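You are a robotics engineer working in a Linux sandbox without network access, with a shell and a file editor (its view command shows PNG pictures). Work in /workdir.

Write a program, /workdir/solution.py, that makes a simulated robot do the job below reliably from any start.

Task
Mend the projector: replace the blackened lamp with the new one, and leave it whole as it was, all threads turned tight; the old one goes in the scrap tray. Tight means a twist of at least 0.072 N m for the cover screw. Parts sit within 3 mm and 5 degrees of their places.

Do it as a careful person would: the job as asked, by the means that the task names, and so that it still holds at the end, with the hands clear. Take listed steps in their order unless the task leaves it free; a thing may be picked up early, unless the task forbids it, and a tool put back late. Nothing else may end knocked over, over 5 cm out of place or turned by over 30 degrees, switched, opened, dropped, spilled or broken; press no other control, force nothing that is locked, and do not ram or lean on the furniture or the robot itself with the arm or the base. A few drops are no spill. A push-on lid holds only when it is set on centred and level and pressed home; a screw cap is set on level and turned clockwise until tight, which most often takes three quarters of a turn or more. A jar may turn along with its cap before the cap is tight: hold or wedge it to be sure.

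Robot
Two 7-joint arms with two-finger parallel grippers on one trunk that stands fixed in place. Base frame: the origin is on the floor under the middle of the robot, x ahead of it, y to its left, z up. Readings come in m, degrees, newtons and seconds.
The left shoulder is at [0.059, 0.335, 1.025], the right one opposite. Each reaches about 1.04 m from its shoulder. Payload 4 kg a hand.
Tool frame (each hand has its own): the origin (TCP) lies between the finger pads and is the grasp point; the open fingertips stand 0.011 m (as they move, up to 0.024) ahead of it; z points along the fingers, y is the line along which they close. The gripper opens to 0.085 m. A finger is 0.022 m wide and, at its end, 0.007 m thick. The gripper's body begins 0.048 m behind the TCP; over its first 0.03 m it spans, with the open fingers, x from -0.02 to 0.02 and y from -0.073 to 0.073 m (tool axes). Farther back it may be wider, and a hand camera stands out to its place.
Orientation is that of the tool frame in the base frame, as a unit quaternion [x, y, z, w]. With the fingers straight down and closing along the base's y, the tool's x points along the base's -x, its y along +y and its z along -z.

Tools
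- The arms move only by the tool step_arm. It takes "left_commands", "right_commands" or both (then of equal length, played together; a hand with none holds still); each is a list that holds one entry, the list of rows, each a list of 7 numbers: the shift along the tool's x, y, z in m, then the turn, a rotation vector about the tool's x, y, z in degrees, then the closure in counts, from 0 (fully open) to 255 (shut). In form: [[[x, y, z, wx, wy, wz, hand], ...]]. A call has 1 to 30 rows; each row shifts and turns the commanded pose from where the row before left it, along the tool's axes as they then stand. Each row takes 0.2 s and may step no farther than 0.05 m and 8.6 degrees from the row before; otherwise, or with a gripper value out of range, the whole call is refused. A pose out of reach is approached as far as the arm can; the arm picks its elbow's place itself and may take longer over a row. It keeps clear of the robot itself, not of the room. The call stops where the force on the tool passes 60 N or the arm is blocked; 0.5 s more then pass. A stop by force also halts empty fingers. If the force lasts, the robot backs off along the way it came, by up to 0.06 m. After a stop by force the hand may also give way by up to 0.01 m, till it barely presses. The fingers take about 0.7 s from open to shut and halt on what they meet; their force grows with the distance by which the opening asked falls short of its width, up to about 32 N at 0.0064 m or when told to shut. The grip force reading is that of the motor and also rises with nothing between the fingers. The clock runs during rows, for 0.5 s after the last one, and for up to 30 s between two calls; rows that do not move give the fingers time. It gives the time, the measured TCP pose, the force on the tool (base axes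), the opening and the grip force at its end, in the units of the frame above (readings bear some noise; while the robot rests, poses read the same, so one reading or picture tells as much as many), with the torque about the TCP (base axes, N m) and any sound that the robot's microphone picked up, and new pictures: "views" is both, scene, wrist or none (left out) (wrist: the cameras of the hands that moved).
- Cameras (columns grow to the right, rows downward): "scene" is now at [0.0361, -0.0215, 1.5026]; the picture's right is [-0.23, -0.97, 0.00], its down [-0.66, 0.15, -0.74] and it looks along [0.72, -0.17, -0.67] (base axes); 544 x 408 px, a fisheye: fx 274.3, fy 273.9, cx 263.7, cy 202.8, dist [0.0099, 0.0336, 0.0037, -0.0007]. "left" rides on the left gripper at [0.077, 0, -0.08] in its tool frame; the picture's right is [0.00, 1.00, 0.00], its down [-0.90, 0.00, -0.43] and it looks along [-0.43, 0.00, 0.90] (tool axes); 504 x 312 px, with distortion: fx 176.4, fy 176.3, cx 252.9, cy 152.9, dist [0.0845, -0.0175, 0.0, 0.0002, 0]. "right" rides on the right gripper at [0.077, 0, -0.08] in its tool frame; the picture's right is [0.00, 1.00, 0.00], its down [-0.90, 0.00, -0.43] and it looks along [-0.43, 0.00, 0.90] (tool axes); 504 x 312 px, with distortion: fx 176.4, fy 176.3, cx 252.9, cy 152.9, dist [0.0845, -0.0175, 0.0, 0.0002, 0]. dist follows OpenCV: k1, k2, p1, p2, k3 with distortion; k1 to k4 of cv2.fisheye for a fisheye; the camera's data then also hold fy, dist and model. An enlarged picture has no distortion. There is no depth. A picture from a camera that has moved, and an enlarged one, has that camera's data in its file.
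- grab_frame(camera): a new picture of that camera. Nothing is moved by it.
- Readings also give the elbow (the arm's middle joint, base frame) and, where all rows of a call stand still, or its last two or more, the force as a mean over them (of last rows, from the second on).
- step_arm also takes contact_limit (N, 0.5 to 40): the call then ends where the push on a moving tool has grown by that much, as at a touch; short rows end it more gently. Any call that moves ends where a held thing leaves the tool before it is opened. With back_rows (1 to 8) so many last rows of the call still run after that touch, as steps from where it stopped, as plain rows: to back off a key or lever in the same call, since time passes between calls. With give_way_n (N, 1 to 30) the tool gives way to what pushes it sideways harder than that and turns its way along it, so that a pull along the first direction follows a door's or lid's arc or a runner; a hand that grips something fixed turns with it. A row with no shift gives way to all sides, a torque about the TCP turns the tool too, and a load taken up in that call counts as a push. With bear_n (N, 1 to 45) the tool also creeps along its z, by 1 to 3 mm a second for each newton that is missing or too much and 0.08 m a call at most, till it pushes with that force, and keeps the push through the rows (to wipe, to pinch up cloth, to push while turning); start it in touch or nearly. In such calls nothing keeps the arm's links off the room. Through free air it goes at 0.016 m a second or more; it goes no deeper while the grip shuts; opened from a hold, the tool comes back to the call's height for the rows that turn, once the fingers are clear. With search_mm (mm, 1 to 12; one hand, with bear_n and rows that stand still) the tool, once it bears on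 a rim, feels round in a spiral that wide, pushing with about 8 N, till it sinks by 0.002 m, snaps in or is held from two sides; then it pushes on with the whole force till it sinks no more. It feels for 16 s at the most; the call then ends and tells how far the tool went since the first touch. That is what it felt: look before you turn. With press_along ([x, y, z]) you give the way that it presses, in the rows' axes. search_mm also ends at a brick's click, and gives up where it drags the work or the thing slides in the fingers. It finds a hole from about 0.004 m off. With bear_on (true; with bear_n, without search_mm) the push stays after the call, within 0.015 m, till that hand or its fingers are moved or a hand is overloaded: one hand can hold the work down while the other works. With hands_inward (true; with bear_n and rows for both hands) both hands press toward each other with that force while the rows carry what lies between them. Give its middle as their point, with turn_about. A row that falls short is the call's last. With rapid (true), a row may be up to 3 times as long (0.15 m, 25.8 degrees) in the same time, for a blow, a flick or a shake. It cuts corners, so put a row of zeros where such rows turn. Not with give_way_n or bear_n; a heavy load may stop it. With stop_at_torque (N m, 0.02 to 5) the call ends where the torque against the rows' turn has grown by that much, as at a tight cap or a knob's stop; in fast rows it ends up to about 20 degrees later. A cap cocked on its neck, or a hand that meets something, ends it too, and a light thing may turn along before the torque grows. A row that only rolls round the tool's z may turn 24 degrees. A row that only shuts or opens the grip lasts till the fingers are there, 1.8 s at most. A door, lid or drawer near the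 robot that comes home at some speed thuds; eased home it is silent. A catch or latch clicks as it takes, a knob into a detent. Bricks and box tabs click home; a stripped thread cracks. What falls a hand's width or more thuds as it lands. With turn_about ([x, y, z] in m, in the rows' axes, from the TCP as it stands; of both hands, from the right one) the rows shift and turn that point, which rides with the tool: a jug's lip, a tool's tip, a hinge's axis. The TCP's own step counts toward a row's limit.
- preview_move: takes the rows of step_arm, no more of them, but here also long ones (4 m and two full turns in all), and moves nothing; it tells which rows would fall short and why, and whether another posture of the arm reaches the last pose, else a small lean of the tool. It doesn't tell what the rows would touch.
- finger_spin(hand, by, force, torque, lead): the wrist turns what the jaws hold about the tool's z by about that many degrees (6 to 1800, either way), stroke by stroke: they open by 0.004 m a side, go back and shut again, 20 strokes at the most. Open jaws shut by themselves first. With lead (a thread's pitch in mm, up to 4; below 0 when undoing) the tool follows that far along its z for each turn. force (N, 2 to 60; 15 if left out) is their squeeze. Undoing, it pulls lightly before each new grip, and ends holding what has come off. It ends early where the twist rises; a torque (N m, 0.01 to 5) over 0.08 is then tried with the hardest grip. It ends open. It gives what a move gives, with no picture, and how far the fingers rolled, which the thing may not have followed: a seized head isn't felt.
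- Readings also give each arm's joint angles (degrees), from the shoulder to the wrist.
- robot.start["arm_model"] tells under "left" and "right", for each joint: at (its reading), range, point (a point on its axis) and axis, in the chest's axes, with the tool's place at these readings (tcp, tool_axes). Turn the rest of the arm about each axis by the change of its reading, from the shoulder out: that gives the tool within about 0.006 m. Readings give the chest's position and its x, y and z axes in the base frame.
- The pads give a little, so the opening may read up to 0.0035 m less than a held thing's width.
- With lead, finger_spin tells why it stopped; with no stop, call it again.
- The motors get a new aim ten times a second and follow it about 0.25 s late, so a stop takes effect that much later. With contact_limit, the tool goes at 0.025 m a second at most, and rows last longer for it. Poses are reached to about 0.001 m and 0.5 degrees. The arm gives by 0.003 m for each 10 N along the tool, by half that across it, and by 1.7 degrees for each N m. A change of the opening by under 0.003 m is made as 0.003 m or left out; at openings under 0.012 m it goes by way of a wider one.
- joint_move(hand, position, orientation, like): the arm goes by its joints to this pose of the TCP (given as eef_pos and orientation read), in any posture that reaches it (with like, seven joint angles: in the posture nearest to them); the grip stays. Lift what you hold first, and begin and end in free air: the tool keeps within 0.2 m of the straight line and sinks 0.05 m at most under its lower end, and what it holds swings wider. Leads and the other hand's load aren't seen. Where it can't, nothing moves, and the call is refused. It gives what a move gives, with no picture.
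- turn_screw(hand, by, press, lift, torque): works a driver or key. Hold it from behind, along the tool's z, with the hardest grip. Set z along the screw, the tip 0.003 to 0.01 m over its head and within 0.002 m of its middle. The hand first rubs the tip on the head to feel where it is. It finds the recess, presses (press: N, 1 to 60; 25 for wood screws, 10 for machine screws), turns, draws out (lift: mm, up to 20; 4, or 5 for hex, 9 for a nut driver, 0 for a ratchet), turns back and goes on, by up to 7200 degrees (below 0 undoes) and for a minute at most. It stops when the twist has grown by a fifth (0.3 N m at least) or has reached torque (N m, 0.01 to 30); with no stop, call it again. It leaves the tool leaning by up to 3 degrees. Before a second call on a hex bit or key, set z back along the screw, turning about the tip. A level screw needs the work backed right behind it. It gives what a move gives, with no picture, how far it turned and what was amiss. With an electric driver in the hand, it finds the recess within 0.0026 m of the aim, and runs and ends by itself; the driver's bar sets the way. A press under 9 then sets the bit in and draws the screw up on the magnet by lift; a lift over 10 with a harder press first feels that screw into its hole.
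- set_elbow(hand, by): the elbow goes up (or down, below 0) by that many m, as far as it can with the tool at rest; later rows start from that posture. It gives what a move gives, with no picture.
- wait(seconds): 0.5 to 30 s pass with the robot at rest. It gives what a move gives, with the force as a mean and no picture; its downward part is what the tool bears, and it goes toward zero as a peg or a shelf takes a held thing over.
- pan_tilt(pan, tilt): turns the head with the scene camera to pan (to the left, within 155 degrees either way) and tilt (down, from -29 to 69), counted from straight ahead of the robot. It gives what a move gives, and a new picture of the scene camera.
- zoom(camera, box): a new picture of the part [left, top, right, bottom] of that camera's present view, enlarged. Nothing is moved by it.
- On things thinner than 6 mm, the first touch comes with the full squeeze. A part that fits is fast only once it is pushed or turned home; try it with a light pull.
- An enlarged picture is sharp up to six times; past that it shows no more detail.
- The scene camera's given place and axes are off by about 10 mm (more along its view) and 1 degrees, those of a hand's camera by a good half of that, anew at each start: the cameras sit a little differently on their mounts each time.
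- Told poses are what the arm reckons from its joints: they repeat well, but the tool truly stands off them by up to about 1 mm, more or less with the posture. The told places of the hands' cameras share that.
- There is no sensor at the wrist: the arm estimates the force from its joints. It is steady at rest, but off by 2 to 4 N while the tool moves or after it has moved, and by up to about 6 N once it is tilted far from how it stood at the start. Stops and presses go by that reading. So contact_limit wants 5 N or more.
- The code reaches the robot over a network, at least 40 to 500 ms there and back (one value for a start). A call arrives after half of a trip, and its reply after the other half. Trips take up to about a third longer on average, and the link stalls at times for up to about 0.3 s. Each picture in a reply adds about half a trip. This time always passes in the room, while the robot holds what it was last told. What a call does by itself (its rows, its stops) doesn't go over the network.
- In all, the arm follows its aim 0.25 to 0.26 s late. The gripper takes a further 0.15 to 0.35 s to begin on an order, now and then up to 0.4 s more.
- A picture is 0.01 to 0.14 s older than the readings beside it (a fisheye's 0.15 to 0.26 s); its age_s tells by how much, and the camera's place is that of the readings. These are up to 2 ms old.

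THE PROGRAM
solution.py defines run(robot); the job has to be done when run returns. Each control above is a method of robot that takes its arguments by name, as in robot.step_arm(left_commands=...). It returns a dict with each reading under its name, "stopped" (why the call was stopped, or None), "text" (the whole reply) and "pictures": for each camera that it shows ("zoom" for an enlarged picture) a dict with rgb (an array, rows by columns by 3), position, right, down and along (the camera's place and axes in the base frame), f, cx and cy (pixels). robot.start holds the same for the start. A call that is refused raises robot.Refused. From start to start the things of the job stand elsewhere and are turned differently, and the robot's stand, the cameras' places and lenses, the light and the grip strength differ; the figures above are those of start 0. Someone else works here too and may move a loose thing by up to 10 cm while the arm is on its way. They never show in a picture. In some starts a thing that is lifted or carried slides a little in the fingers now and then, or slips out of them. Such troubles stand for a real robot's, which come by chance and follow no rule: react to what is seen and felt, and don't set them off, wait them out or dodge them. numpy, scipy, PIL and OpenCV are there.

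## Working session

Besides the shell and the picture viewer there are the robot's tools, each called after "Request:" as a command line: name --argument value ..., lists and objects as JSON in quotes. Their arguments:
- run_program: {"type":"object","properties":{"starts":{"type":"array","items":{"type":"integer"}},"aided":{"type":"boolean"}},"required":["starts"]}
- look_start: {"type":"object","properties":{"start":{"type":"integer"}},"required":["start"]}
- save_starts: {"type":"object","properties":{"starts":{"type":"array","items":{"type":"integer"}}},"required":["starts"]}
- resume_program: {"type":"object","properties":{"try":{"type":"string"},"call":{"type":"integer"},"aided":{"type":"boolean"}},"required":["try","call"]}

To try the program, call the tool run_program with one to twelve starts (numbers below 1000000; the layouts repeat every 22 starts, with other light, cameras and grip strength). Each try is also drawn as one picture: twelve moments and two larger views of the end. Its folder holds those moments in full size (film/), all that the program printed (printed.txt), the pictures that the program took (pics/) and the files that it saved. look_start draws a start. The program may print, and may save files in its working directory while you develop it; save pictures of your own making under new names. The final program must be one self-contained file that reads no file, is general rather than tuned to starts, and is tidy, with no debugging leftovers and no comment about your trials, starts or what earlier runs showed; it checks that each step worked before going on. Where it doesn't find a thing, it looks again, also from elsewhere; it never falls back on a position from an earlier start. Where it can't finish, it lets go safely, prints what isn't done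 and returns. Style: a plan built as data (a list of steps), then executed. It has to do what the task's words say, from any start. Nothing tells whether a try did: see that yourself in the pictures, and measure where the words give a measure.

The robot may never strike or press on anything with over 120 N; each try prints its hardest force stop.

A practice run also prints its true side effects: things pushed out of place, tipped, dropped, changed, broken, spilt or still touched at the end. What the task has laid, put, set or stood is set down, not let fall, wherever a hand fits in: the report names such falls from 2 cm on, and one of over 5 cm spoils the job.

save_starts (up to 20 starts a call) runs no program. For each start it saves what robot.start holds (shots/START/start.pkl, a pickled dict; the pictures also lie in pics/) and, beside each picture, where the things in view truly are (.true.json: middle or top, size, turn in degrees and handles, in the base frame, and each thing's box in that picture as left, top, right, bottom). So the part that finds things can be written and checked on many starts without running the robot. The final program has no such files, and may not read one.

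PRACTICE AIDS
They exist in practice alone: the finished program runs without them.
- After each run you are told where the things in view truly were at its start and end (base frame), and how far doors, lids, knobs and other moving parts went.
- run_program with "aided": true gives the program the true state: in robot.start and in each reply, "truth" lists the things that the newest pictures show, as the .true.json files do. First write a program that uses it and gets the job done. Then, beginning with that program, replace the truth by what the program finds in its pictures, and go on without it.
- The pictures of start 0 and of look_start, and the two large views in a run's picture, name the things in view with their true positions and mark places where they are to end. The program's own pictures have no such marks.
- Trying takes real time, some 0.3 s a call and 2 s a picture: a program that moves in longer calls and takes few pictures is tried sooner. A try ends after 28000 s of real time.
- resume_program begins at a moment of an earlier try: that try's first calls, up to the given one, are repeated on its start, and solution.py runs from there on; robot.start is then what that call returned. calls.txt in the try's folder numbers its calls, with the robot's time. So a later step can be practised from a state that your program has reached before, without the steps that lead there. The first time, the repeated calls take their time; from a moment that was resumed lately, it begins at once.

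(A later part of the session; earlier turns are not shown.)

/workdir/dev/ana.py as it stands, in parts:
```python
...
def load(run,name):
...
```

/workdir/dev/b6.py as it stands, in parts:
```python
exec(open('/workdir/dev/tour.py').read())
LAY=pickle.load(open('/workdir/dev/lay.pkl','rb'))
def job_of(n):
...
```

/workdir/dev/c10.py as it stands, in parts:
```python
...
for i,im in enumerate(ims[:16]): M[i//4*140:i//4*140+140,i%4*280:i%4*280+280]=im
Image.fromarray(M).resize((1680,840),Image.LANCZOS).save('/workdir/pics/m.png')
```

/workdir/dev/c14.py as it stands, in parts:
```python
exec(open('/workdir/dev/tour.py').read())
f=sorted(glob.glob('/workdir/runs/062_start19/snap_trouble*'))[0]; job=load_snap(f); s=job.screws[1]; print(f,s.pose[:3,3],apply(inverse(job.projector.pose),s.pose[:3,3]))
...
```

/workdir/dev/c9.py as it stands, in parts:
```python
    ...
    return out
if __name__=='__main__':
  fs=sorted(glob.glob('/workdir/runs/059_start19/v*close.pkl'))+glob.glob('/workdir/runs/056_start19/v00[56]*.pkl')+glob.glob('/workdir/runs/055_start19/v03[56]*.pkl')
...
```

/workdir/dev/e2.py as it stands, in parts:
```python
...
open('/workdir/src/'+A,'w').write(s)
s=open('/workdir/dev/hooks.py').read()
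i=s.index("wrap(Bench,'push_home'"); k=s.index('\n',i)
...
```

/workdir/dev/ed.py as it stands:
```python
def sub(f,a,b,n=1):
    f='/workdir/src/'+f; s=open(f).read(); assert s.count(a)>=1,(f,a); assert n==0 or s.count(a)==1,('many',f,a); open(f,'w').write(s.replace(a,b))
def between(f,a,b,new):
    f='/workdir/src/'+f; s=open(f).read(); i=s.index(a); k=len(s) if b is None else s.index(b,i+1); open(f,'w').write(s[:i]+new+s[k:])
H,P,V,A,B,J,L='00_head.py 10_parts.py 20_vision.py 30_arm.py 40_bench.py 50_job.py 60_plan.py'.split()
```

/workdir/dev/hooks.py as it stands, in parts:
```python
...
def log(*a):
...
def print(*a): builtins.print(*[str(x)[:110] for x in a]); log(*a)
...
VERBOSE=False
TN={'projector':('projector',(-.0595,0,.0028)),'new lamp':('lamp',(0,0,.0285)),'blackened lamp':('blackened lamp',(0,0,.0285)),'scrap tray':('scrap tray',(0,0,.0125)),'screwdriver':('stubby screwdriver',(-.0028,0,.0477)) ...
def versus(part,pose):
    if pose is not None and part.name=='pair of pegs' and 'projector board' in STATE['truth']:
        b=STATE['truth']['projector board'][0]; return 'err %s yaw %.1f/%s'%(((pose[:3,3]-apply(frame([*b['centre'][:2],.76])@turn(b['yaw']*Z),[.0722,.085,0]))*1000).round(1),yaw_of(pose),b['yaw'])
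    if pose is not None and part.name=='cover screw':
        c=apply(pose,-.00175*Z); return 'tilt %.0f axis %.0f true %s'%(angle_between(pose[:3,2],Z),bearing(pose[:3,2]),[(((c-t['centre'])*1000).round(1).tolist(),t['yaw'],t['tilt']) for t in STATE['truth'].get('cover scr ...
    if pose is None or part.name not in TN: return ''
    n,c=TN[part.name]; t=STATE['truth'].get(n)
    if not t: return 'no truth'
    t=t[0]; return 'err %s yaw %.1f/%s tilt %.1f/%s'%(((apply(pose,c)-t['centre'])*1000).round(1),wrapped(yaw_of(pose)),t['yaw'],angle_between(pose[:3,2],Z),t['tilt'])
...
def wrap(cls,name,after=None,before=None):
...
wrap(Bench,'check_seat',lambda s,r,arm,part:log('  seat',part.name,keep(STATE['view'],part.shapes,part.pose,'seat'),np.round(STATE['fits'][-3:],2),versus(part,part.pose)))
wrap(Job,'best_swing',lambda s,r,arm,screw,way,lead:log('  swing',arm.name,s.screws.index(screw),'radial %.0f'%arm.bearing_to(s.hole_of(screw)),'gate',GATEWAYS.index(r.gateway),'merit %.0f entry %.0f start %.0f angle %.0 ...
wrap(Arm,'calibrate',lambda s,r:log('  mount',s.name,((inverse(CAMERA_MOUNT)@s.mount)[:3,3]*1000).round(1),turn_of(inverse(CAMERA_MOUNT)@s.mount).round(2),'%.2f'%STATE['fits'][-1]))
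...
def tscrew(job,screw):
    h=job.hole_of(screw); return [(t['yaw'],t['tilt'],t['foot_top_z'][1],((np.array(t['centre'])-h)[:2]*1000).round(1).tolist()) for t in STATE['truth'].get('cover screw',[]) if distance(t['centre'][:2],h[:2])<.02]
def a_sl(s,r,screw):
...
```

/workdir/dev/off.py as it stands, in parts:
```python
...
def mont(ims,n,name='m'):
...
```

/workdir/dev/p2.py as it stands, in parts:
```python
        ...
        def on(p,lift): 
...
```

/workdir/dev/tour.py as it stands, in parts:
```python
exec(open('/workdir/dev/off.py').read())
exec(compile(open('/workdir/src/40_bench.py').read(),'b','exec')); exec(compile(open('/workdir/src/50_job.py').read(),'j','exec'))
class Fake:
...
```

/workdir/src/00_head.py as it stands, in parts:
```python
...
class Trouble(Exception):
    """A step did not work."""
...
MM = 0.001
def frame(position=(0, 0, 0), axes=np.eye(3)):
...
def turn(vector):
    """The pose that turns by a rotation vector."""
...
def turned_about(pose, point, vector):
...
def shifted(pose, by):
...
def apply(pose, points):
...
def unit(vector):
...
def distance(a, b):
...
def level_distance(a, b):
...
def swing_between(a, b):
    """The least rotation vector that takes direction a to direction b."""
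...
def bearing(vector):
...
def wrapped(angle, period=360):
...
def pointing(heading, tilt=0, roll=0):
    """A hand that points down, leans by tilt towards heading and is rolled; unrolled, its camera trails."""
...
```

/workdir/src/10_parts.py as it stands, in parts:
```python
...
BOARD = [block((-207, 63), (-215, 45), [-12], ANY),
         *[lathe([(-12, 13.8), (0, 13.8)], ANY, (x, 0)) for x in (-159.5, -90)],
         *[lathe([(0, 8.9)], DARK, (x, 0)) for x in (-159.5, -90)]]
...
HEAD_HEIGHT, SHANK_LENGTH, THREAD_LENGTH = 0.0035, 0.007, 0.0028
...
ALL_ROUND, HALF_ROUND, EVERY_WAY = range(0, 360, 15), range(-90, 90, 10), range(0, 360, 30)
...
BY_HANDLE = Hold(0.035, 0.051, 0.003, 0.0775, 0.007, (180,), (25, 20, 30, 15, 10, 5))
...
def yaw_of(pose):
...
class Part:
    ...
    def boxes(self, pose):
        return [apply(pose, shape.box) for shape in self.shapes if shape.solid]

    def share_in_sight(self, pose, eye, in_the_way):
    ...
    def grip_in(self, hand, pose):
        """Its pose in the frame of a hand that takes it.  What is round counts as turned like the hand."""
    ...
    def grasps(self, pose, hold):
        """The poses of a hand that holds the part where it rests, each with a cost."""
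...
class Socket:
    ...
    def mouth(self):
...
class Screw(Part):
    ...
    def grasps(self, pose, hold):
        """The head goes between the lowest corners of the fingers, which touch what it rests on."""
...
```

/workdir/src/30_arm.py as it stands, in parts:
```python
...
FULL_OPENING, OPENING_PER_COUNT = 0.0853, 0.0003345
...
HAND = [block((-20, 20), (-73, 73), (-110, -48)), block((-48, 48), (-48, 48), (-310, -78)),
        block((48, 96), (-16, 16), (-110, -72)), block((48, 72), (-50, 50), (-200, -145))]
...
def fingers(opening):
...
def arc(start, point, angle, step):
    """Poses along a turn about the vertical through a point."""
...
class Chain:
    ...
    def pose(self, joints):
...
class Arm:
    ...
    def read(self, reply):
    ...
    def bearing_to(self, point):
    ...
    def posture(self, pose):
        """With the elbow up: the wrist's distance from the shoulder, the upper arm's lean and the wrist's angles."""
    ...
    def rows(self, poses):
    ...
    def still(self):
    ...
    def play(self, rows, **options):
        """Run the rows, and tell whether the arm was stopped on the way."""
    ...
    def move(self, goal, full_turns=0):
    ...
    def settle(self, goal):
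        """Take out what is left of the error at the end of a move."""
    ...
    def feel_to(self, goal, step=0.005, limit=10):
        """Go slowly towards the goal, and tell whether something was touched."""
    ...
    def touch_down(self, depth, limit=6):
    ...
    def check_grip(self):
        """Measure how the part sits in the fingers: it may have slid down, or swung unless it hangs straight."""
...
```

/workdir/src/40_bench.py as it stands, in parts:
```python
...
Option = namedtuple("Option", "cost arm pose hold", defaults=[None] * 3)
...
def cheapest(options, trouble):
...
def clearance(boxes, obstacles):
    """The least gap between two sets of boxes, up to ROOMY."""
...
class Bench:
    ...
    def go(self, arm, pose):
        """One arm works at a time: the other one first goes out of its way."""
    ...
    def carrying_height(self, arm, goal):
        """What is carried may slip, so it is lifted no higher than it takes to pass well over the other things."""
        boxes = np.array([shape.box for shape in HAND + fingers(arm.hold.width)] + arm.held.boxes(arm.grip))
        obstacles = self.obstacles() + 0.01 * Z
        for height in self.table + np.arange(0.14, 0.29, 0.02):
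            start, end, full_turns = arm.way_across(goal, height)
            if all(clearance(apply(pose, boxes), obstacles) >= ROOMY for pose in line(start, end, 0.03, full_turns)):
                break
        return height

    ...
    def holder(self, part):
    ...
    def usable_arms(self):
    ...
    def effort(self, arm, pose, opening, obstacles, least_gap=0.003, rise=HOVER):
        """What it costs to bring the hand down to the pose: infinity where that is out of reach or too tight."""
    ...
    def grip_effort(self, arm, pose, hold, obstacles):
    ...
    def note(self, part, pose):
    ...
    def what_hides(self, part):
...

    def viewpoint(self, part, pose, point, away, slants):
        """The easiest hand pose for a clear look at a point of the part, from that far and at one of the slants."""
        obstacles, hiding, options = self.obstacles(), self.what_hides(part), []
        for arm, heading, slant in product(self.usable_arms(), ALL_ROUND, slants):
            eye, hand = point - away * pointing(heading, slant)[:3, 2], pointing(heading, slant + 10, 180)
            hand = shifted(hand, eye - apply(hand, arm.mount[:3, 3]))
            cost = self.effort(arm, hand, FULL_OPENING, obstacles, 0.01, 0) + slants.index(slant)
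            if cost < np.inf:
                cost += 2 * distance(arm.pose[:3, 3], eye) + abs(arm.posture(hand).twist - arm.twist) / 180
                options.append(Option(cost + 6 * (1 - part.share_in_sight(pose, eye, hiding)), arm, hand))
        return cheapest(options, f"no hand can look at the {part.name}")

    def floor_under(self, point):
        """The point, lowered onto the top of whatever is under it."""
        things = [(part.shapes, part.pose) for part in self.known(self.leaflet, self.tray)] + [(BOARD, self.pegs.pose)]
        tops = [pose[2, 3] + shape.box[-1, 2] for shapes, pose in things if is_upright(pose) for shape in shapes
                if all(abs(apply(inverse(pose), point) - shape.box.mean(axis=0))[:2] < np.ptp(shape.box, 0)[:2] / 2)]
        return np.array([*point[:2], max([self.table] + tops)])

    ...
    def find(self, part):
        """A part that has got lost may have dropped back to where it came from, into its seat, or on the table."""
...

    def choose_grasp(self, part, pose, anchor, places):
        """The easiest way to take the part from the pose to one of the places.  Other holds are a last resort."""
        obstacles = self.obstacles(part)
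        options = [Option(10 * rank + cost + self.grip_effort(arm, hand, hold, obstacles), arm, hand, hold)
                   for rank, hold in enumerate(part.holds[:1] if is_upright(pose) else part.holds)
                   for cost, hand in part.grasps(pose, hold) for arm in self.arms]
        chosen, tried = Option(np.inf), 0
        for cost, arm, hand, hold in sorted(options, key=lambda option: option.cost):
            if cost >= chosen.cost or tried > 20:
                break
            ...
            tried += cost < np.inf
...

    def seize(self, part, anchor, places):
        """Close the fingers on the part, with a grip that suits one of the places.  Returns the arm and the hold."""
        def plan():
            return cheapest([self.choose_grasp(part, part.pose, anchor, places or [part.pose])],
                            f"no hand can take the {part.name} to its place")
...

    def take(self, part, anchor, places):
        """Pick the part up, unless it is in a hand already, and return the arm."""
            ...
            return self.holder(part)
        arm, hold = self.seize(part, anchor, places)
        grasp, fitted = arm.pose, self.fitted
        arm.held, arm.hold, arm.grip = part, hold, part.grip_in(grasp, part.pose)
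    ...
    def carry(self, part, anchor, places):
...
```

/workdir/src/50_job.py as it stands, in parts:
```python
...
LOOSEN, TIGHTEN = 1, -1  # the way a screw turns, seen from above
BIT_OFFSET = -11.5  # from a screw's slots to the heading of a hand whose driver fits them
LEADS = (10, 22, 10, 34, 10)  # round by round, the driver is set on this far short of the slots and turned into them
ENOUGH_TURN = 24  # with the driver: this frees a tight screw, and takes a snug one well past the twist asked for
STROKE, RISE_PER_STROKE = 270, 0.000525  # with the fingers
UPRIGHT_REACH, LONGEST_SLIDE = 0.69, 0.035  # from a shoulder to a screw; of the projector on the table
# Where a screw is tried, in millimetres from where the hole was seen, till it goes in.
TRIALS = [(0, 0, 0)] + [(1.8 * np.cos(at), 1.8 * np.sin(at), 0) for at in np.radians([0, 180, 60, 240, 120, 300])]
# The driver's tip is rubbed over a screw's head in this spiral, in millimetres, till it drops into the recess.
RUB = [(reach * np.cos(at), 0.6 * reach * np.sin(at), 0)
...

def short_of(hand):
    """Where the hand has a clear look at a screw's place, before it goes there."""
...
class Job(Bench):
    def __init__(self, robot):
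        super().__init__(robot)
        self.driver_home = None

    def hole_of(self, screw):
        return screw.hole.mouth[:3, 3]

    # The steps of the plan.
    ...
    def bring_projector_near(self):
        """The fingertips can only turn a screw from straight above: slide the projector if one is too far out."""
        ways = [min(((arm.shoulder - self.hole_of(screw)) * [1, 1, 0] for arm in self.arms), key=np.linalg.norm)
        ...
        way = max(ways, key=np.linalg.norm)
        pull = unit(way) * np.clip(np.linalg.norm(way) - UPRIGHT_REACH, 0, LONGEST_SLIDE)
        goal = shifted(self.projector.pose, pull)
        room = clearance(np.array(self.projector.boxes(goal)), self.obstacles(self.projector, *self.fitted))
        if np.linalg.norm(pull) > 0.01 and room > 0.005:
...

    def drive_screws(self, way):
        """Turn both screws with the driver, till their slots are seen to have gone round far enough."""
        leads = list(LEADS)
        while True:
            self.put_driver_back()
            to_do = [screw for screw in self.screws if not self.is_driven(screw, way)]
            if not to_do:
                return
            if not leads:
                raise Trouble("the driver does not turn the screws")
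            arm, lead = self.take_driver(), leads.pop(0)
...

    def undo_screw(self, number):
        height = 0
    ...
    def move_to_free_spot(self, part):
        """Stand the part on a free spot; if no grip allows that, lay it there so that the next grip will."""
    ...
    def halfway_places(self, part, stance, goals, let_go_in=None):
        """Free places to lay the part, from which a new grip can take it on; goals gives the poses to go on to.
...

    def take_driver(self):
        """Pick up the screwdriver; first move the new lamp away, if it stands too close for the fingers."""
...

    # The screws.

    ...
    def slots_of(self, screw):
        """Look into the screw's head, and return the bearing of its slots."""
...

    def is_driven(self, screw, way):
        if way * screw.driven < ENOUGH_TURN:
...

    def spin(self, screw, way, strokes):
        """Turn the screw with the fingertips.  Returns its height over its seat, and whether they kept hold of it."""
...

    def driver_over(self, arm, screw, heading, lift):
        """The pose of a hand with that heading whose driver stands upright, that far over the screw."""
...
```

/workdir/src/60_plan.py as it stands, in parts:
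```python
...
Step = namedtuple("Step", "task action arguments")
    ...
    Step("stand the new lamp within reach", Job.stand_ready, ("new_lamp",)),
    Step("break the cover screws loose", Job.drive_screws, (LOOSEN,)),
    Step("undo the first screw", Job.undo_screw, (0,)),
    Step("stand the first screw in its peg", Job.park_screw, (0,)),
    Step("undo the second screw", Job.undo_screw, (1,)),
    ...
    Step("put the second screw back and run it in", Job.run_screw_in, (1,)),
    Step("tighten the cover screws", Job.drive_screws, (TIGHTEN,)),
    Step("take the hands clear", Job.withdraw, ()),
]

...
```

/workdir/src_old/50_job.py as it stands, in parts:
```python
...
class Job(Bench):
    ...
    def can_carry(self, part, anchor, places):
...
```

```bash
cd /workdir && python3 - <<'EOF'
import sys; sys.path.insert(0,'/workdir/dev')
from ed import *
# --- bench
sub(B,'''    def choose_grasp(self, part, pose, anchor, places):''','''    def choose_grasp(self, part, pose, anchor, places, arms=None):''')
sub(B,'''for cost, hand in part.grasps(pose, hold) for arm in self.arms]''','''for cost, hand in part.grasps(pose, hold) for arm in arms or self.arms]''')
sub(B,'''    def seize(self, part, anchor, places):''','''    def seize(self, part, anchor, places, arms=None):''')
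sub(B,'''self.choose_grasp(part, part.pose, anchor, places or [part.pose])]''','''self.choose_grasp(part, part.pose, anchor, places or [part.pose], arms)]''')
sub(B,'''    def take(self, part, anchor, places):''','''    def take(self, part, anchor, places, arms=None):''')
sub(B,'''        arm, hold = self.seize(part, anchor, places)
''','''        arm, hold = self.seize(part, anchor, places, arms)
''')
between(B,'    def viewpoint(','    def floor_under','''    def viewpoint(self, part, pose, point, away, slants):
        """The easiest hand pose for a clear look at a point of the part, from that far and at one of the slants."""
        obstacles, hiding, options = self.obstacles(), self.what_hides(part), []
        away = max(away, 0.21) if self.holder(self.driver) else away
        for arm, heading, slant in product(self.usable_arms(), ALL_ROUND, slants):
            eye, hand = point - away * pointing(heading, slant)[:3, 2], pointing(heading, slant + 10, 180)
            hand = shifted(hand, eye - apply(hand, arm.mount[:3, 3]))
            cost = self.effort(arm, hand, FULL_OPENING, obstacles, 0.01, 0) + slants.index(slant)
            if cost < np.inf and not (arm.held and clearance(arm.held.boxes(hand @ arm.grip), obstacles) < 0.01):
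                cost += 2 * distance(arm.pose[:3, 3], eye) + abs(arm.posture(hand).twist - arm.twist) / 180
                options.append(Option(cost + 6 * (1 - part.share_in_sight(pose, eye, hiding)), arm, hand))
        return cheapest(options, f"no hand can look at the {part.name}")

''')
sub(P,'''        return [apply(pose, shape.box) for shape in self.shapes if shape.solid]''','''        return apply(pose, [shape.box for shape in self.shapes if shape.solid])''')
sub(B,'''np.array([shape.box for shape in HAND + fingers(arm.hold.width)] + arm.held.boxes(arm.grip))''','''np.vstack([[shape.box for shape in HAND + fingers(arm.hold.width)], arm.held.boxes(arm.grip)])''')
sub(J,'np.array(self.projector.boxes(goal))','self.projector.boxes(goal)')
# --- job
between(J,'BIT_OFFSET =','STROKE, RISE','''# The driver is set on a little short of a screw's slots, and turned into them and on.  A part of that turn is enough
# to free a tight screw, and to take a snug one well past the twist asked for.
LEAD, FULL_TURN, ENOUGH_TURN = 10, 45, 24
''')
between(J,"# The driver's tip is rubbed",'def short_of(','''# The driver can only be picked up from the side.  With its tip on a bare spot of the board it is then swivelled in
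# the fingers, till it points nearly along them and its tip just shows to the camera.
WORKING_SLANT = -10
SWIVEL_SPOTS = MM * np.array([(x, -135, -12) for x in (-175, -125, -75, -25)])


def slant_of(grip):
    """How far the held driver points away from the fingers' direction, towards the hand's camera."""
    return np.degrees(np.arctan2(-grip[0, 2], -grip[2, 2]))


def swivelled(grip, by):
    return turned_about(grip, apply(grip, BY_HANDLE.height * Z), by * Y)


def standing(grip, point, heading):
    """The pose of a hand whose driver stands upright on the point, with the camera towards the heading."""
    hand = pointing(heading, 0, 180)
    hand = turn(swing_between(hand[:3, :3] @ grip[:3, 2], Z)) @ hand
    return shifted(hand, point - apply(hand, grip[:3, 3]))


''')
sub(J,'''        self.driver_home = None

    def hole_of(self, screw):
        return screw.hole.mouth[:3, 3]
''','''        self.driver_home = self.side_grip = None  # where the driver was found, and how it was first gripped there
        self.bit = 0  # from a screw's slots to the heading of a hand whose driver fits them

    def hole_of(self, screw):
        return screw.hole.mouth[:3, 3]

    def way_from_screws(self, arm):
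        """The level way to the arm's shoulder from the screw that is farther from it."""
        return max(((arm.shoulder - self.hole_of(screw)) * [1, 1, 0] for screw in self.screws), key=np.linalg.norm)

    def nearer_arm(self):
        return min(self.arms, key=lambda arm: np.linalg.norm(self.way_from_screws(arm)))
''')
between(J,'''        """The fingertips can only turn a screw''','''        pull = unit''','''        """A screw can only be turned from straight above: slide the projector if one is too far out."""
        way = self.way_from_screws(self.nearer_arm())
''')
between(J,'    def drive_screws(','    def undo_screw','''    def drive_screws(self, way):
        """Turn both screws with the driver, till their slots are seen to have gone round far enough."""
        for screw in self.screws:
            for _ in range(5):
                if way * screw.driven < ENOUGH_TURN:
                    self.drive(self.ready_driver(), screw, way)
            if way * screw.driven < ENOUGH_TURN:
                raise Trouble("the driver does not turn the screw")

''')
between(J,'    def take_driver(','    # The screws.','''    # The screwdriver.

    def ready_driver(self):
        """Get the driver into the nearer hand, pointing along its fingers, and return the arm."""
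        arm = self.holder(self.driver)
        if not arm or arm.hold is not BY_HANDLE:
            self.put_driver_back()
            self.find(self.new_lamp)
            if level_distance(self.new_lamp.centre, apply(self.driver.pose, BY_HANDLE.height * Z)) < 0.08:
                self.move_to_free_spot(self.new_lamp)
            arm = self.take(self.driver, None, [], [self.nearer_arm()])
            self.driver_home, self.side_grip = self.driver.origin, arm.grip
        self.swivel_driver(arm, WORKING_SLANT)
        return arm

    def swivel_driver(self, arm, slant):
        """Press the driver's tip on the board, and swing the hand about the handle till it has that slant."""
        def hands(spot, heading, veer, count):
            return [standing(swivelled(arm.grip, share * by), spot, heading + share * veer)
                    for share in np.linspace(0, 1, count)]

        def option(way):
            efforts = (self.effort(arm, hand, arm.hold.width, obstacles, rise=0.02) for hand in hands(*way, 3))
            return Option(sum(efforts) + abs(way[2]) / 40, arm, way)

        for _ in range(3):
            arm.check_grip()
            by, obstacles = slant - slant_of(arm.grip), self.obstacles()
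            if abs(by) < 7:
                return
            ways = product(apply(self.pegs.pose, SWIVEL_SPOTS), ALL_ROUND, (0, 40, -40, 80, -80))
            course = hands(*cheapest(map(option, ways), "no room to swivel the screwdriver").pose, 26)
            self.go(arm, shifted(course[0], 0.02 * Z))
            force = arm.lift + 0.6 * arm.squeeze
            if not arm.touch_down(0.04):
                raise Trouble("the screwdriver's tip does not meet the board")
            arm.play(arm.still() * 4, **arm.pressing(force - arm.lift))
            for first in range(0, 25, 5):
                sunk = (arm.pose - course[first])[2, 3] * Z
                arm.play(arm.rows(shifted(hand, sunk) for hand in course[first + 1:first + 6]),
                         **arm.pressing(force - arm.lift))
            arm.grip = swivelled(arm.grip, by)
            arm.move(shifted(arm.pose, 0.03 * Z))
        raise Trouble("the screwdriver does not swivel in the fingers")

    def put_driver_back(self):
        """Lay it where it was found; if it has swung in the fingers, one end may have to touch down first."""
        home, arm = self.driver_home, self.holder(self.driver)
        if home is not None:
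            handle, across = apply(home, BY_HANDLE.height * Z), unit(np.cross(home[:3, 2], Z))
            places = [turned_about(home, handle, tilt * across) for tilt in (0, 6, -6, 12, 18)]
            if arm and not self.can_carry(self.driver, None, places):
                self.swivel_driver(arm, slant_of(self.side_grip))
            self.find(self.driver)
            if not self.can_carry(self.driver, None, places):
                stopover = self.halfway_places(self.driver, self.driver.stances[0], lambda _: places)
                self.carry(self.driver, None, stopover)
            self.carry(self.driver, None, places)
            self.driver_home = None

    def drive(self, arm, screw, way):
        """Set the upright driver on the screw, feel its tip into the recess and turn it; then see what that did."""
        wanted = way * FULL_TURN - self.turn_seen(screw, way)
        before, head, angle = screw.driven, self.hole_of(screw) + HEAD_HEIGHT * Z, wanted + way * LEAD
        if way * before >= ENOUGH_TURN:
            return
        easiest = arm.bearing_to(head) - angle / 2
        start = easiest + wrapped(yaw_of(self.projector.pose) + screw.slots + self.bit - way * LEAD - easiest, 90)
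        self.go(arm, standing(arm.grip, head + 0.03 * Z, start))
        arm.check_grip()
        arm.move(standing(arm.grip, head + 0.008 * Z, start))
        arm.settle(standing(arm.grip, head + 0.004 * Z, start))
        pressing = arm.pressing(10)
        arm.touch_down(0.012, 5)
        arm.play(arm.still() * 3, search_mm=3, **pressing)
        axis = (head + apply(arm.pose, arm.grip[:3, 3])) / 2
        arm.play(arm.rows(arc(arm.pose, axis, angle, 2.5)), **pressing)
        arm.play(arm.rows(arc(arm.pose, axis, -way * 5, 2.5)))
        arm.feel_to(shifted(arm.pose, 0.012 * Z), 0.002, 30)
        arm.move(shifted(arm.pose, 0.02 * Z))
        self.bit += wanted - (self.turn_seen(screw, way) - before)

''')
between(J,'    def is_driven(','    def spin(','''    def turn_seen(self, screw, way):
        """Look how far the screw has been turned since the fingers last spun it."""
        before, screw.slots = screw.slots, self.slots_of(screw)
        if before is not None:
            screw.driven += way * (wrapped(way * (screw.slots - before) - 30, 90) + 30)
        return screw.driven

''')
between(J,'    def driver_over(',None,'')
s=open('/workdir/src/50_job.py').read().rstrip('\n')+'\n'; open('/workdir/src/50_job.py','w').write(s)
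sub(L,'''    Step("break the cover screws loose", Job.drive_screws, (LOOSEN,)),
''','''    Step("break the cover screws loose", Job.drive_screws, (LOOSEN,)),
    Step("lay the screwdriver down", Job.put_driver_back, ()),
''')
sub(L,'''    Step("tighten the cover screws", Job.drive_screws, (TIGHTEN,)),
''','''    Step("tighten the cover screws", Job.drive_screws, (TIGHTEN,)),
    Step("put the screwdriver back", Job.put_driver_back, ()),
''')
# hooks
f='/workdir/dev/hooks.py'; s=open(f).read()
i=s.index("wrap(Job,'best_swing'"); k=s.index('\n',i)
s=s[:i]+"""wrap(Job,'swivel_driver',lambda s,r,arm,sl:log('  swivelled',arm.name,'slant %.1f'%slant_of(arm.grip),'tip',arm.grip[:3,3],'handle',apply(arm.grip,.0775*Z),'w',arm.opening,'g',arm.squeeze))
wrap(Job,'drive',lambda s,r,arm,screw,way:log('  DRIVEN',s.screws.index(screw),'%.0f'%screw.driven,'bit %.0f'%s.bit))"""+s[k:]
open(f,'w').write(s)
EOF
cat > /tmp/r1.py <<'EOF'
exec(open('/workdir/dev/tour.py').read())
import time
LAY=pickle.load(open('/workdir/dev/lay.pkl','rb'))
def mkjob(t):
    job=Job(Fake); c=t['lamp cover']; yaw=t['projector']['yaw']
    P=frame([*c['centre'][:2],.8072])@turn(yaw*Z)
    if distance(apply(P,(-.0595,0,.0028)),t['projector']['centre'])>.02: P=P@turn(180*Z)
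    job.note(job.projector,P)
    b=t['projector board']; job.note(job.pegs,frame([*b['centre'][:2],.76])@turn(b['yaw']*Z)@frame([.0722,.085,0]))
    tr=t['scrap tray']; job.note(job.tray,frame([*tr['centre'][:2],.74])@turn(tr['yaw']*Z))
    d=t['stubby screwdriver']; way=bearing(np.subtract(d['handles'][0],d['centre']))
    job.note(job.driver,job.driver.places([[*d['centre'][:2],.7485]],job.driver.stances[0],[way])[0])
    l=t['lamp']; job.note(job.new_lamp,job.new_lamp.places([[*l['centre'][:2],l['foot_top_z'][0]-.004]],job.new_lamp.stances[0 if l['tilt']<20 else 1],[l['yaw']])[0])
    return job
if __name__=='__main__':
  for n,t in sorted(LAY.items()):
    try: job=mkjob(t)
    except KeyError as e: print(n,'missing',e); continue
    ds=[np.linalg.norm(job.way_from_screws(a)) for a in job.arms]; arm=job.nearer_arm()
    gs=[job.choose_grasp(job.driver,job.driver.pose,None,[job.driver.pose],[a]) for a in job.arms]
    out=[]
    for g in gs:
        if g.cost==np.inf: out.append('-'); continue
        a=g.arm; grip=job.driver.grip_in(g.pose,job.driver.pose); by=-10-slant_of(grip); obs=job.obstacles(job.driver)
        def hands(spot,h,v): return [standing(swivelled(grip,s*by),spot,h+s*v) for s in (0,.5,1)]
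        c=min((sum(job.effort(a,h,.035,obs,rise=.02) for h in hands(*w))+abs(w[2])/40,i%5,w[1]) for i,w in enumerate(product(apply(job.pegs.pose,SWIVEL_SPOTS),ALL_ROUND,(0,40,-40,80,-80))))
        out.append('take %.1f slant %.0f swivel %.1f'%(g.cost,slant_of(grip),c[0]))
    print(n,'L %.3f R %.3f'%tuple(ds),arm.name,'| L:',out[0],'| R:',out[1],'| screws y',[round(job.hole_of(s)[1],2) for s in job.screws])
EOF
python3 /tmp/r1.py
```

```text
0 L 0.712 R 0.676 right | L: take 4.8 slant 63 swivel inf | R: take 1.2 slant 68 swivel 0.0 | screws y [np.float64(-0.04), np.float64(0.03)]
1 L 0.534 R 0.886 left | L: take 0.0 slant 58 swivel 0.2 | R: - | screws y [np.float64(0.36), np.float64(0.41)]
2 L 0.638 R 0.699 left | L: take 0.4 slant 63 swivel 1.3 | R: take 1.9 slant 74 swivel 1.5 | screws y [np.float64(0.06), np.float64(0.12)]
3 L 0.686 R 0.677 right | L: - | R: take 3.9 slant 78 swivel inf | screws y [np.float64(-0.05), np.float64(0.03)]
4 L 0.715 R 0.671 right | L: - | R: take 3.0 slant 78 swivel inf | screws y [np.float64(-0.05), np.float64(0.02)]
5 L 0.711 R 0.669 right | L: - | R: take 2.5 slant 78 swivel inf | screws y [np.float64(-0.06), np.float64(0.01)]
6 L 0.674 R 0.766 left | L: - | R: take 16.3 slant -113 swivel inf | screws y [np.float64(0.04), np.float64(0.12)]
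7 L 0.715 R 0.675 right | L: - | R: take 1.6 slant 74 swivel 1.5 | screws y [np.float64(-0.04), np.float64(0.02)]
8 L 0.659 R 0.629 right | L: take 3.9 slant 58 swivel inf | R: take 4.0 slant 58 swivel 0.0 | screws y [np.float64(-0.03), np.float64(0.04)]
9 L 0.606 R 0.689 left | L: take 0.7 slant 63 swivel 1.2 | R: take 2.6 slant 78 swivel inf | screws y [np.float64(0.04), np.float64(0.12)]
10 L 0.544 R 0.890 left | L: take 0.4 slant 63 swivel 0.0 | R: - | screws y [np.float64(0.37), np.float64(0.4)]
11 L 0.707 R 0.723 left | L: - | R: take 2.2 slant 78 swivel inf | screws y [np.float64(-0.01), np.float64(0.07)]
12 L 0.669 R 0.639 right | L: take 7.7 slant 58 swivel inf | R: take 5.2 slant 58 swivel 0.0 | screws y [np.float64(-0.06), np.float64(0.02)]
13 L 0.735 R 0.780 left | L: - | R: take 13.4 slant -124 swivel inf | screws y [np.float64(0.05), np.float64(0.12)]
14 L 0.716 R 0.660 right | L: - | R: take 5.2 slant 78 swivel inf | screws y [np.float64(-0.06), np.float64(0.01)]
15 L 0.630 R 0.625 right | L: take 0.4 slant 58 swivel inf | R: take 0.8 slant 63 swivel 0.0 | screws y [np.float64(-0.02), np.float64(0.05)]
16 L 0.587 R 0.943 left | L: take 4.7 slant 68 swivel 0.8 | R: - | screws y [np.float64(0.41), np.float64(0.42)]
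17 L 0.708 R 0.686 right | L: - | R: take 16.3 slant -113 swivel inf | screws y [np.float64(-0.06), np.float64(0.02)]
18 L 0.629 R 0.690 left | L: take 0.7 slant 63 swivel 1.7 | R: take 2.2 slant 74 swivel 1.5 | screws y [np.float64(0.05), np.float64(0.12)]
19 L 0.655 R 0.624 right | L: take 3.9 slant 58 swivel inf | R: take 0.7 slant 63 swivel 0.0 | screws y [np.float64(-0.07), np.float64(0.01)]
20 L 0.826 R 0.693 right | L: - | R: take 0.5 slant 63 swivel 0.0 | screws y [np.float64(-0.15), np.float64(-0.09)]
21 L 0.712 R 0.775 left | L: - | R: - | screws y [np.float64(0.04), np.float64(0.12)]
```

```bash
cd /workdir && cat > /tmp/r2.py <<'EOF'
__name__='x'; exec(open('/tmp/r1.py').read())
import matplotlib; matplotlib.use('Agg'); import matplotlib.pyplot as plt
fig,ax=plt.subplots(4,6,figsize=(21,12))
for (n,t),a in zip(sorted(LAY.items()),ax.flat):
    job=mkjob(t)
    def poly(pts,c):
        p=pts[:,:2]; h=ConvexHull(p).vertices; a.fill(-p[h,1],p[h,0],c,alpha=.6)
    poly(apply(job.pegs.pose,BOARD[0].points),'wheat')
    for part,c in((job.projector,'b'),(job.tray,'r'),(job.driver,'k'),(job.new_lamp,'y'),(job.pegs,'g'),(job.cover,'gray')):
        for s in part.shapes:
            if s.solid: poly(apply(part.pose,s.points),c)
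    if 'projector leaflet' in t:
        l=t['projector leaflet']; poly(apply(frame(l['centre'])@turn(l['yaw']*Z),[(x,y,0) for x in(-.21,.21) for y in(-.096,.096)]),'c')
    for arm in job.arms: a.add_patch(plt.Circle((-arm.shoulder[1],arm.shoulder[0]),.69,fill=False,color='m'))
    a.set_xlim(-.65,.65); a.set_ylim(.35,1.1); a.set_aspect('equal'); a.set_title(str(n))
plt.tight_layout(); plt.savefig('/workdir/pics/m.png',dpi=75)
EOF
python3 /tmp/r2.py
```

```text
Traceback (most recent call last):
  File "/tmp/r2.py", line 2, in <module>
    import matplotlib; matplotlib.use('Agg'); import matplotlib.pyplot as plt
    ^^^^^^^^^^^^^^^^^
ModuleNotFoundError: No module named 'matplotlib'
```

View /workdir/pics/m.png

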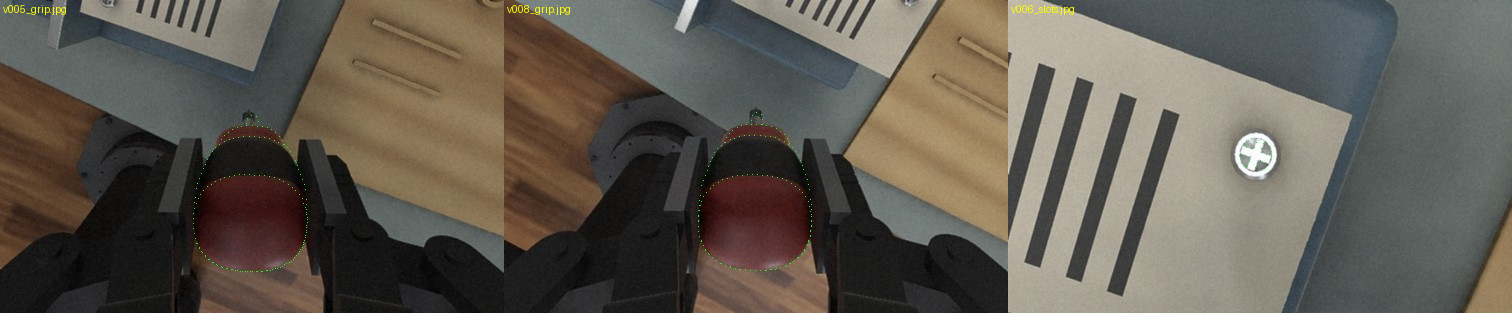

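```bash
cd /workdir && cat > /tmp/r2.py <<'EOF'
__name__='x'; exec(open('/tmp/r1.py').read())
ims=[]
for (n,t) in sorted(LAY.items()):
    job=mkjob(t); im=np.full((240,390,3),255,np.uint8)
    def px(p): return np.int32(np.stack([195-300*p[...,1],240-300*(p[...,0]-.35)],-1))
    def poly(pts,c): cv2.fillConvexPoly(im,cv2.convexHull(px(pts)),c)
    poly(apply(job.pegs.pose,BOARD[0].points),(240,220,170))
    if 'projector leaflet' in t:
        l=t['projector leaflet']; poly(apply(frame(l['centre'])@turn(l['yaw']*Z),[(x,y,0) for x in(-.21,.21) for y in(-.096,.096)]),(200,240,240))
    for part,c in((job.projector,(80,100,200)),(job.tray,(220,100,100)),(job.driver,(0,0,0)),(job.new_lamp,(200,200,0)),(job.pegs,(0,160,0)),(job.cover,(150,150,150))):
        for s in part.shapes:
            if s.solid: poly(apply(part.pose,s.points),c)
    for arm in job.arms: cv2.circle(im,tuple(px(arm.shoulder).tolist()),int(.69*300),(255,0,255))
    cv2.putText(im,str(n),(5,20),0,.7,(0,0,0),2); cv2.rectangle(im,(0,0),(389,239),(0,0,0)); ims.append(im)
mont(ims,4)
EOF
python3 /tmp/r2.py
```

```text
(no output)
```

View /workdir/pics/m.png

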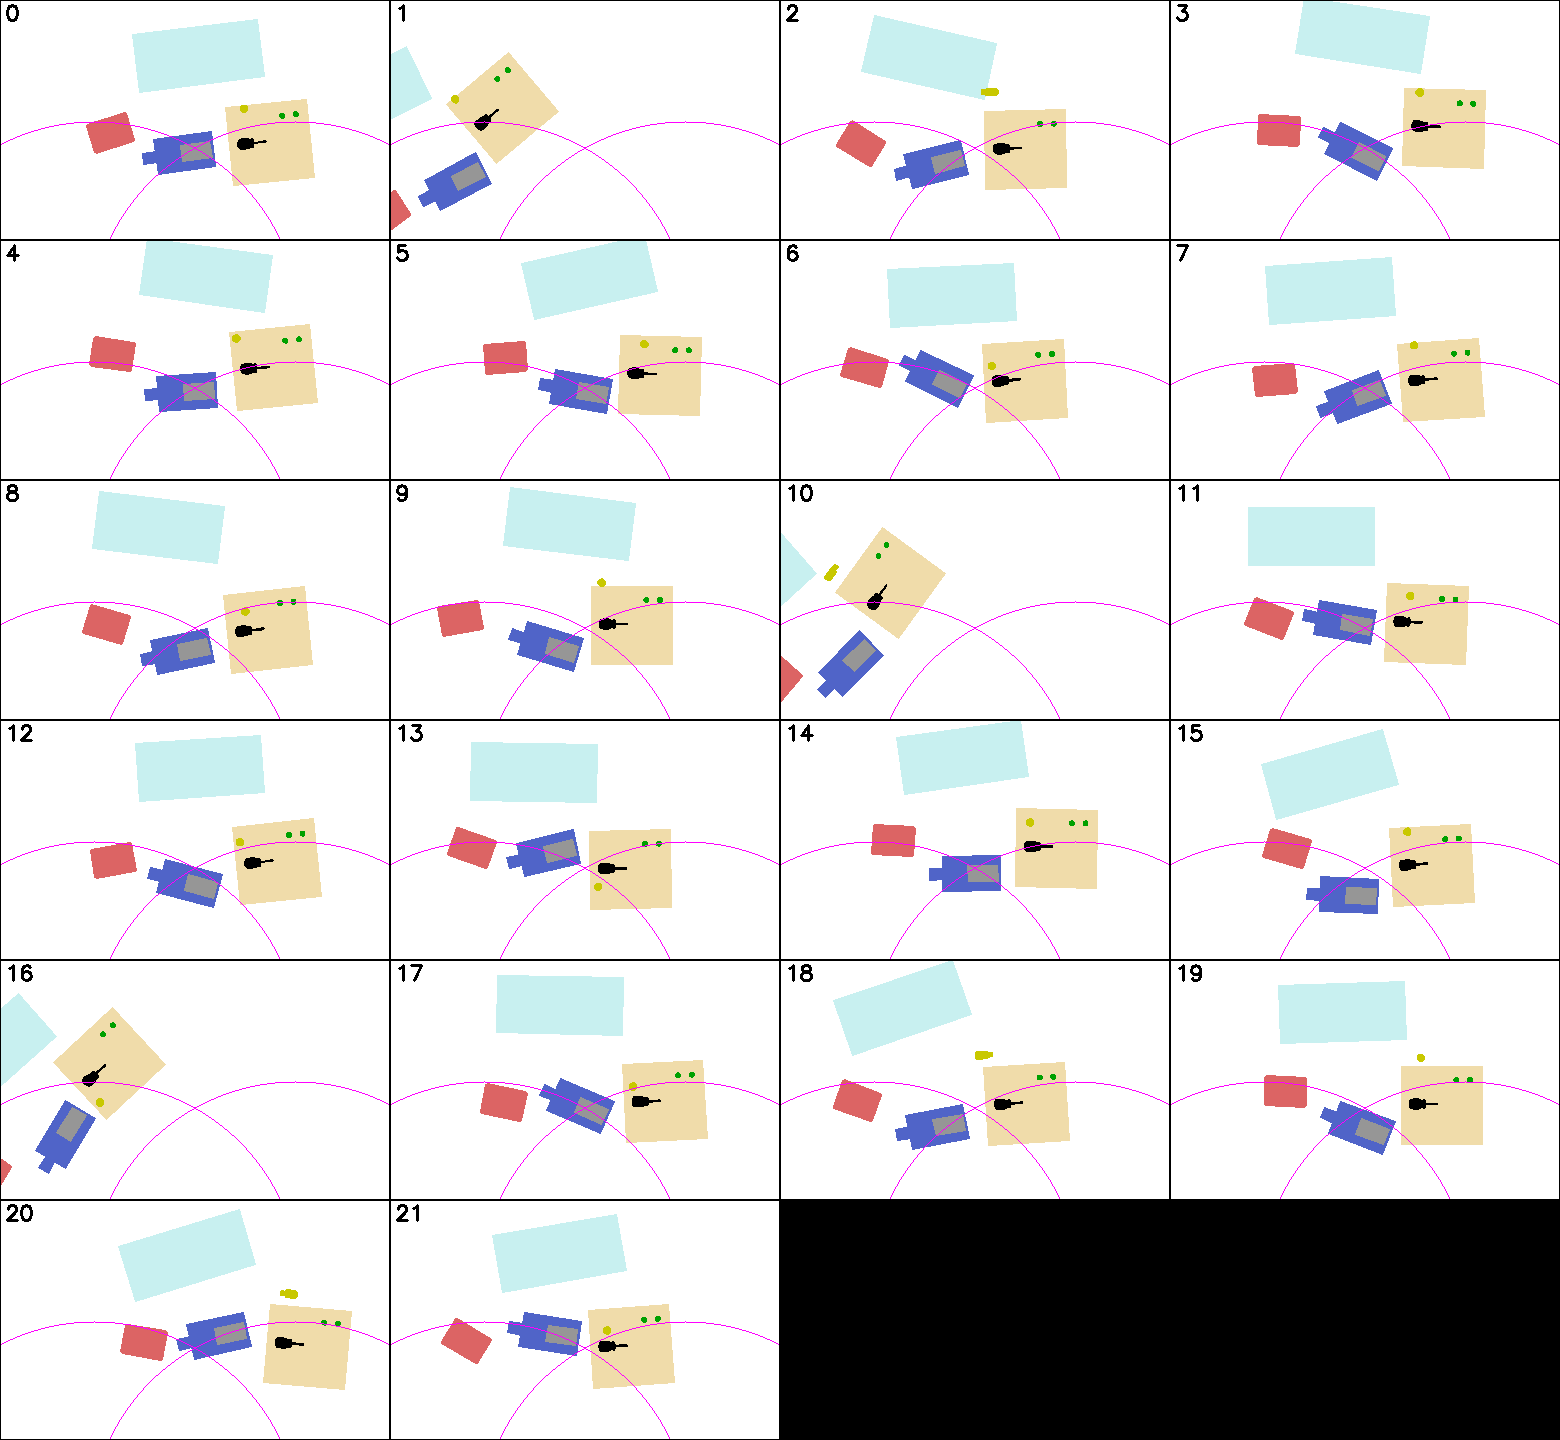

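```bash
cd /workdir && cat > /tmp/r3.py <<'EOF'
__name__='x'; exec(open('/tmp/r1.py').read())
for n,t in sorted(LAY.items()):
    job=mkjob(t); job.new_lamp.pose=None
    a=min(job.arms,key=lambda a:level_distance(job.driver.centre,a.shoulder)); obs=job.obstacles(job.driver); out=[]
    for hd,leans in((180,(30,25,20,15)),(0,(-20,-10,0,10,20))):
        for lean in leans:
            hold=BY_HANDLE._replace(headings=(hd,),leans=(lean,))
            (_,g),=job.driver.grasps(job.driver.pose,hold); c=job.grip_effort(a,g,hold,obs)
            grip=job.driver.grip_in(g,job.driver.pose); by=-10-slant_of(grip)
            if c==np.inf: out.append('%4.0f:   -     '%slant_of(grip)); continue
            def hands(spot,h,v): return [standing(swivelled(grip,s*by),spot,h+s*v) for s in (0,.5,1)]
            s=min(sum(job.effort(a,h,.035,obs,rise=.02) for h in hands(*w))+abs(w[2])/40 for w in product(apply(job.pegs.pose,SWIVEL_SPOTS),ALL_ROUND,(0,40,-40,80,-80)))
            out.append('%4.0f: %3.1f/%3.1f '%(slant_of(grip),c,s))
    print('%2d'%n,a.name[0],''.join(out))
EOF
python3 /tmp/r3.py
```

```text
 0 r   53:   -       58:   -       63: 0.7/0.0   68: 0.0/0.0  -63:   -      -73:   -      -84: 1.2/1.1  -93: 0.0/3.2 -104: 0.0/inf 
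 1 l   53: 0.2/0.2   58: 0.0/0.2   63: 0.0/0.2   68: 0.0/0.2  -63: 0.0/0.2  -73: 0.1/0.3  -84: 0.5/0.7  -93:   -     -104:   -     
 2 r   54:   -       58: 2.5/0.0   63: 0.8/0.0   68: 0.4/0.0  -63:   -      -73: 1.7/0.8  -84: 0.0/0.9  -93: 0.0/2.9 -104: 0.0/inf 
 3 r   54:   -       58:   -       63:   -       68:   -      -63:   -      -73: 1.4/0.5  -84: 0.6/0.6  -93: 0.2/2.4 -104: 0.1/inf 
 4 r   53:   -       58:   -       63: 1.3/0.0   68: 1.0/0.0  -63: 2.1/0.4  -73: 0.7/0.6  -84: 0.3/0.7  -93: 0.2/2.5 -104: 0.1/inf 
 5 r   54:   -       58:   -       63:   -       68: 3.3/0.0  -63:   -      -73: 1.9/0.6  -84: 0.1/0.9  -93: 0.0/2.7 -104: 0.0/inf 
 6 r   53:   -       58:   -       63:   -       68: 1.1/0.0  -63:   -      -73:   -      -84: 2.1/0.6  -93: 0.0/2.8 -104: 0.0/inf 
 7 r   53:   -       58:   -       63: 2.3/0.0   68: 0.4/0.0  -63:   -      -73:   -      -84: 1.7/1.2  -93: 0.0/3.1 -104: 0.0/inf 
 8 r   53:   -       58: 2.0/0.0   63: 0.1/0.0   68: 0.0/0.0  -63:   -      -73:   -      -84: 0.1/1.2  -93: 0.0/3.6 -104: 0.0/inf 
 9 r   53:   -       58:   -       63:   -       68: 1.3/0.0  -63:   -      -73: 0.7/0.6  -84: 0.1/0.7  -93: 0.0/2.6 -104: 0.0/inf 
10 l   53:   -       58: 1.9/0.0   63: 0.0/0.0   68: 0.0/0.0  -63: 0.9/0.3  -73: 0.6/0.5  -84: 1.2/0.6  -93:   -     -104:   -     
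11 r   54:   -       58:   -       63:   -       68: 2.2/0.0  -63:   -      -73:   -      -84:   -      -93: 1.5/3.2 -104: 0.0/inf 
12 r   53:   -       58: 1.5/0.0   63: 0.0/0.0   68: 0.0/0.0  -63: 0.7/0.6  -73: 0.0/0.7  -84: 0.0/1.3  -93: 0.0/3.2 -104: 0.0/inf 
13 r   53:   -       58:   -       63:   -       68: 2.2/0.0  -63:   -      -73: 0.3/0.5  -84: 0.0/0.9  -93: 0.0/2.8 -104: 0.0/inf 
14 r   53:   -       58:   -       63:   -       68: 1.5/0.0  -63:   -      -73: 1.0/0.5  -84: 0.5/0.6  -93: 0.2/2.4 -104: 0.1/inf 
15 r   53: 0.9/0.0   58: 0.4/0.0   63: 0.2/0.0   68: 0.1/0.0  -63: 0.6/0.6  -73: 0.0/0.7  -84: 0.0/0.9  -93: 0.0/3.3 -104: 0.0/inf 
16 l   53:   -       58:   -       63:   -       68: 0.9/0.8  -63:   -      -73: 1.6/0.6  -84: 2.4/0.9  -93:   -     -104:   -     
17 r   54:   -       58:   -       63: 2.1/0.0   68: 0.2/0.0  -63:   -      -73:   -      -84: 2.0/1.3  -93: 0.1/3.1 -104: 0.0/inf 
18 r   53:   -       58: 2.1/0.0   63: 1.1/0.0   68: 0.6/0.0  -63: 3.0/0.5  -73: 1.5/0.6  -84: 0.0/0.8  -93: 0.0/2.9 -104: 0.0/inf 
19 r   53: 1.8/0.0   58: 1.0/0.0   63: 0.2/0.0   68: 0.1/0.0  -63: 0.1/0.6  -73: 0.0/0.7  -84: 0.0/1.1  -93: 0.0/3.3 -104: 0.0/inf 
20 r   53:   -       58: 1.8/0.0   63: 0.0/0.0   68: 0.0/0.0  -63:   -      -73:   -      -84: 0.3/1.2  -93: 0.0/3.6 -104: 0.0/inf 
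21 r   54:   -       58:   -       63:   -       68: 2.5/0.0  -63:   -      -73:   -      -84:   -      -93: 0.7/2.7 -104: 0.0/inf 
```

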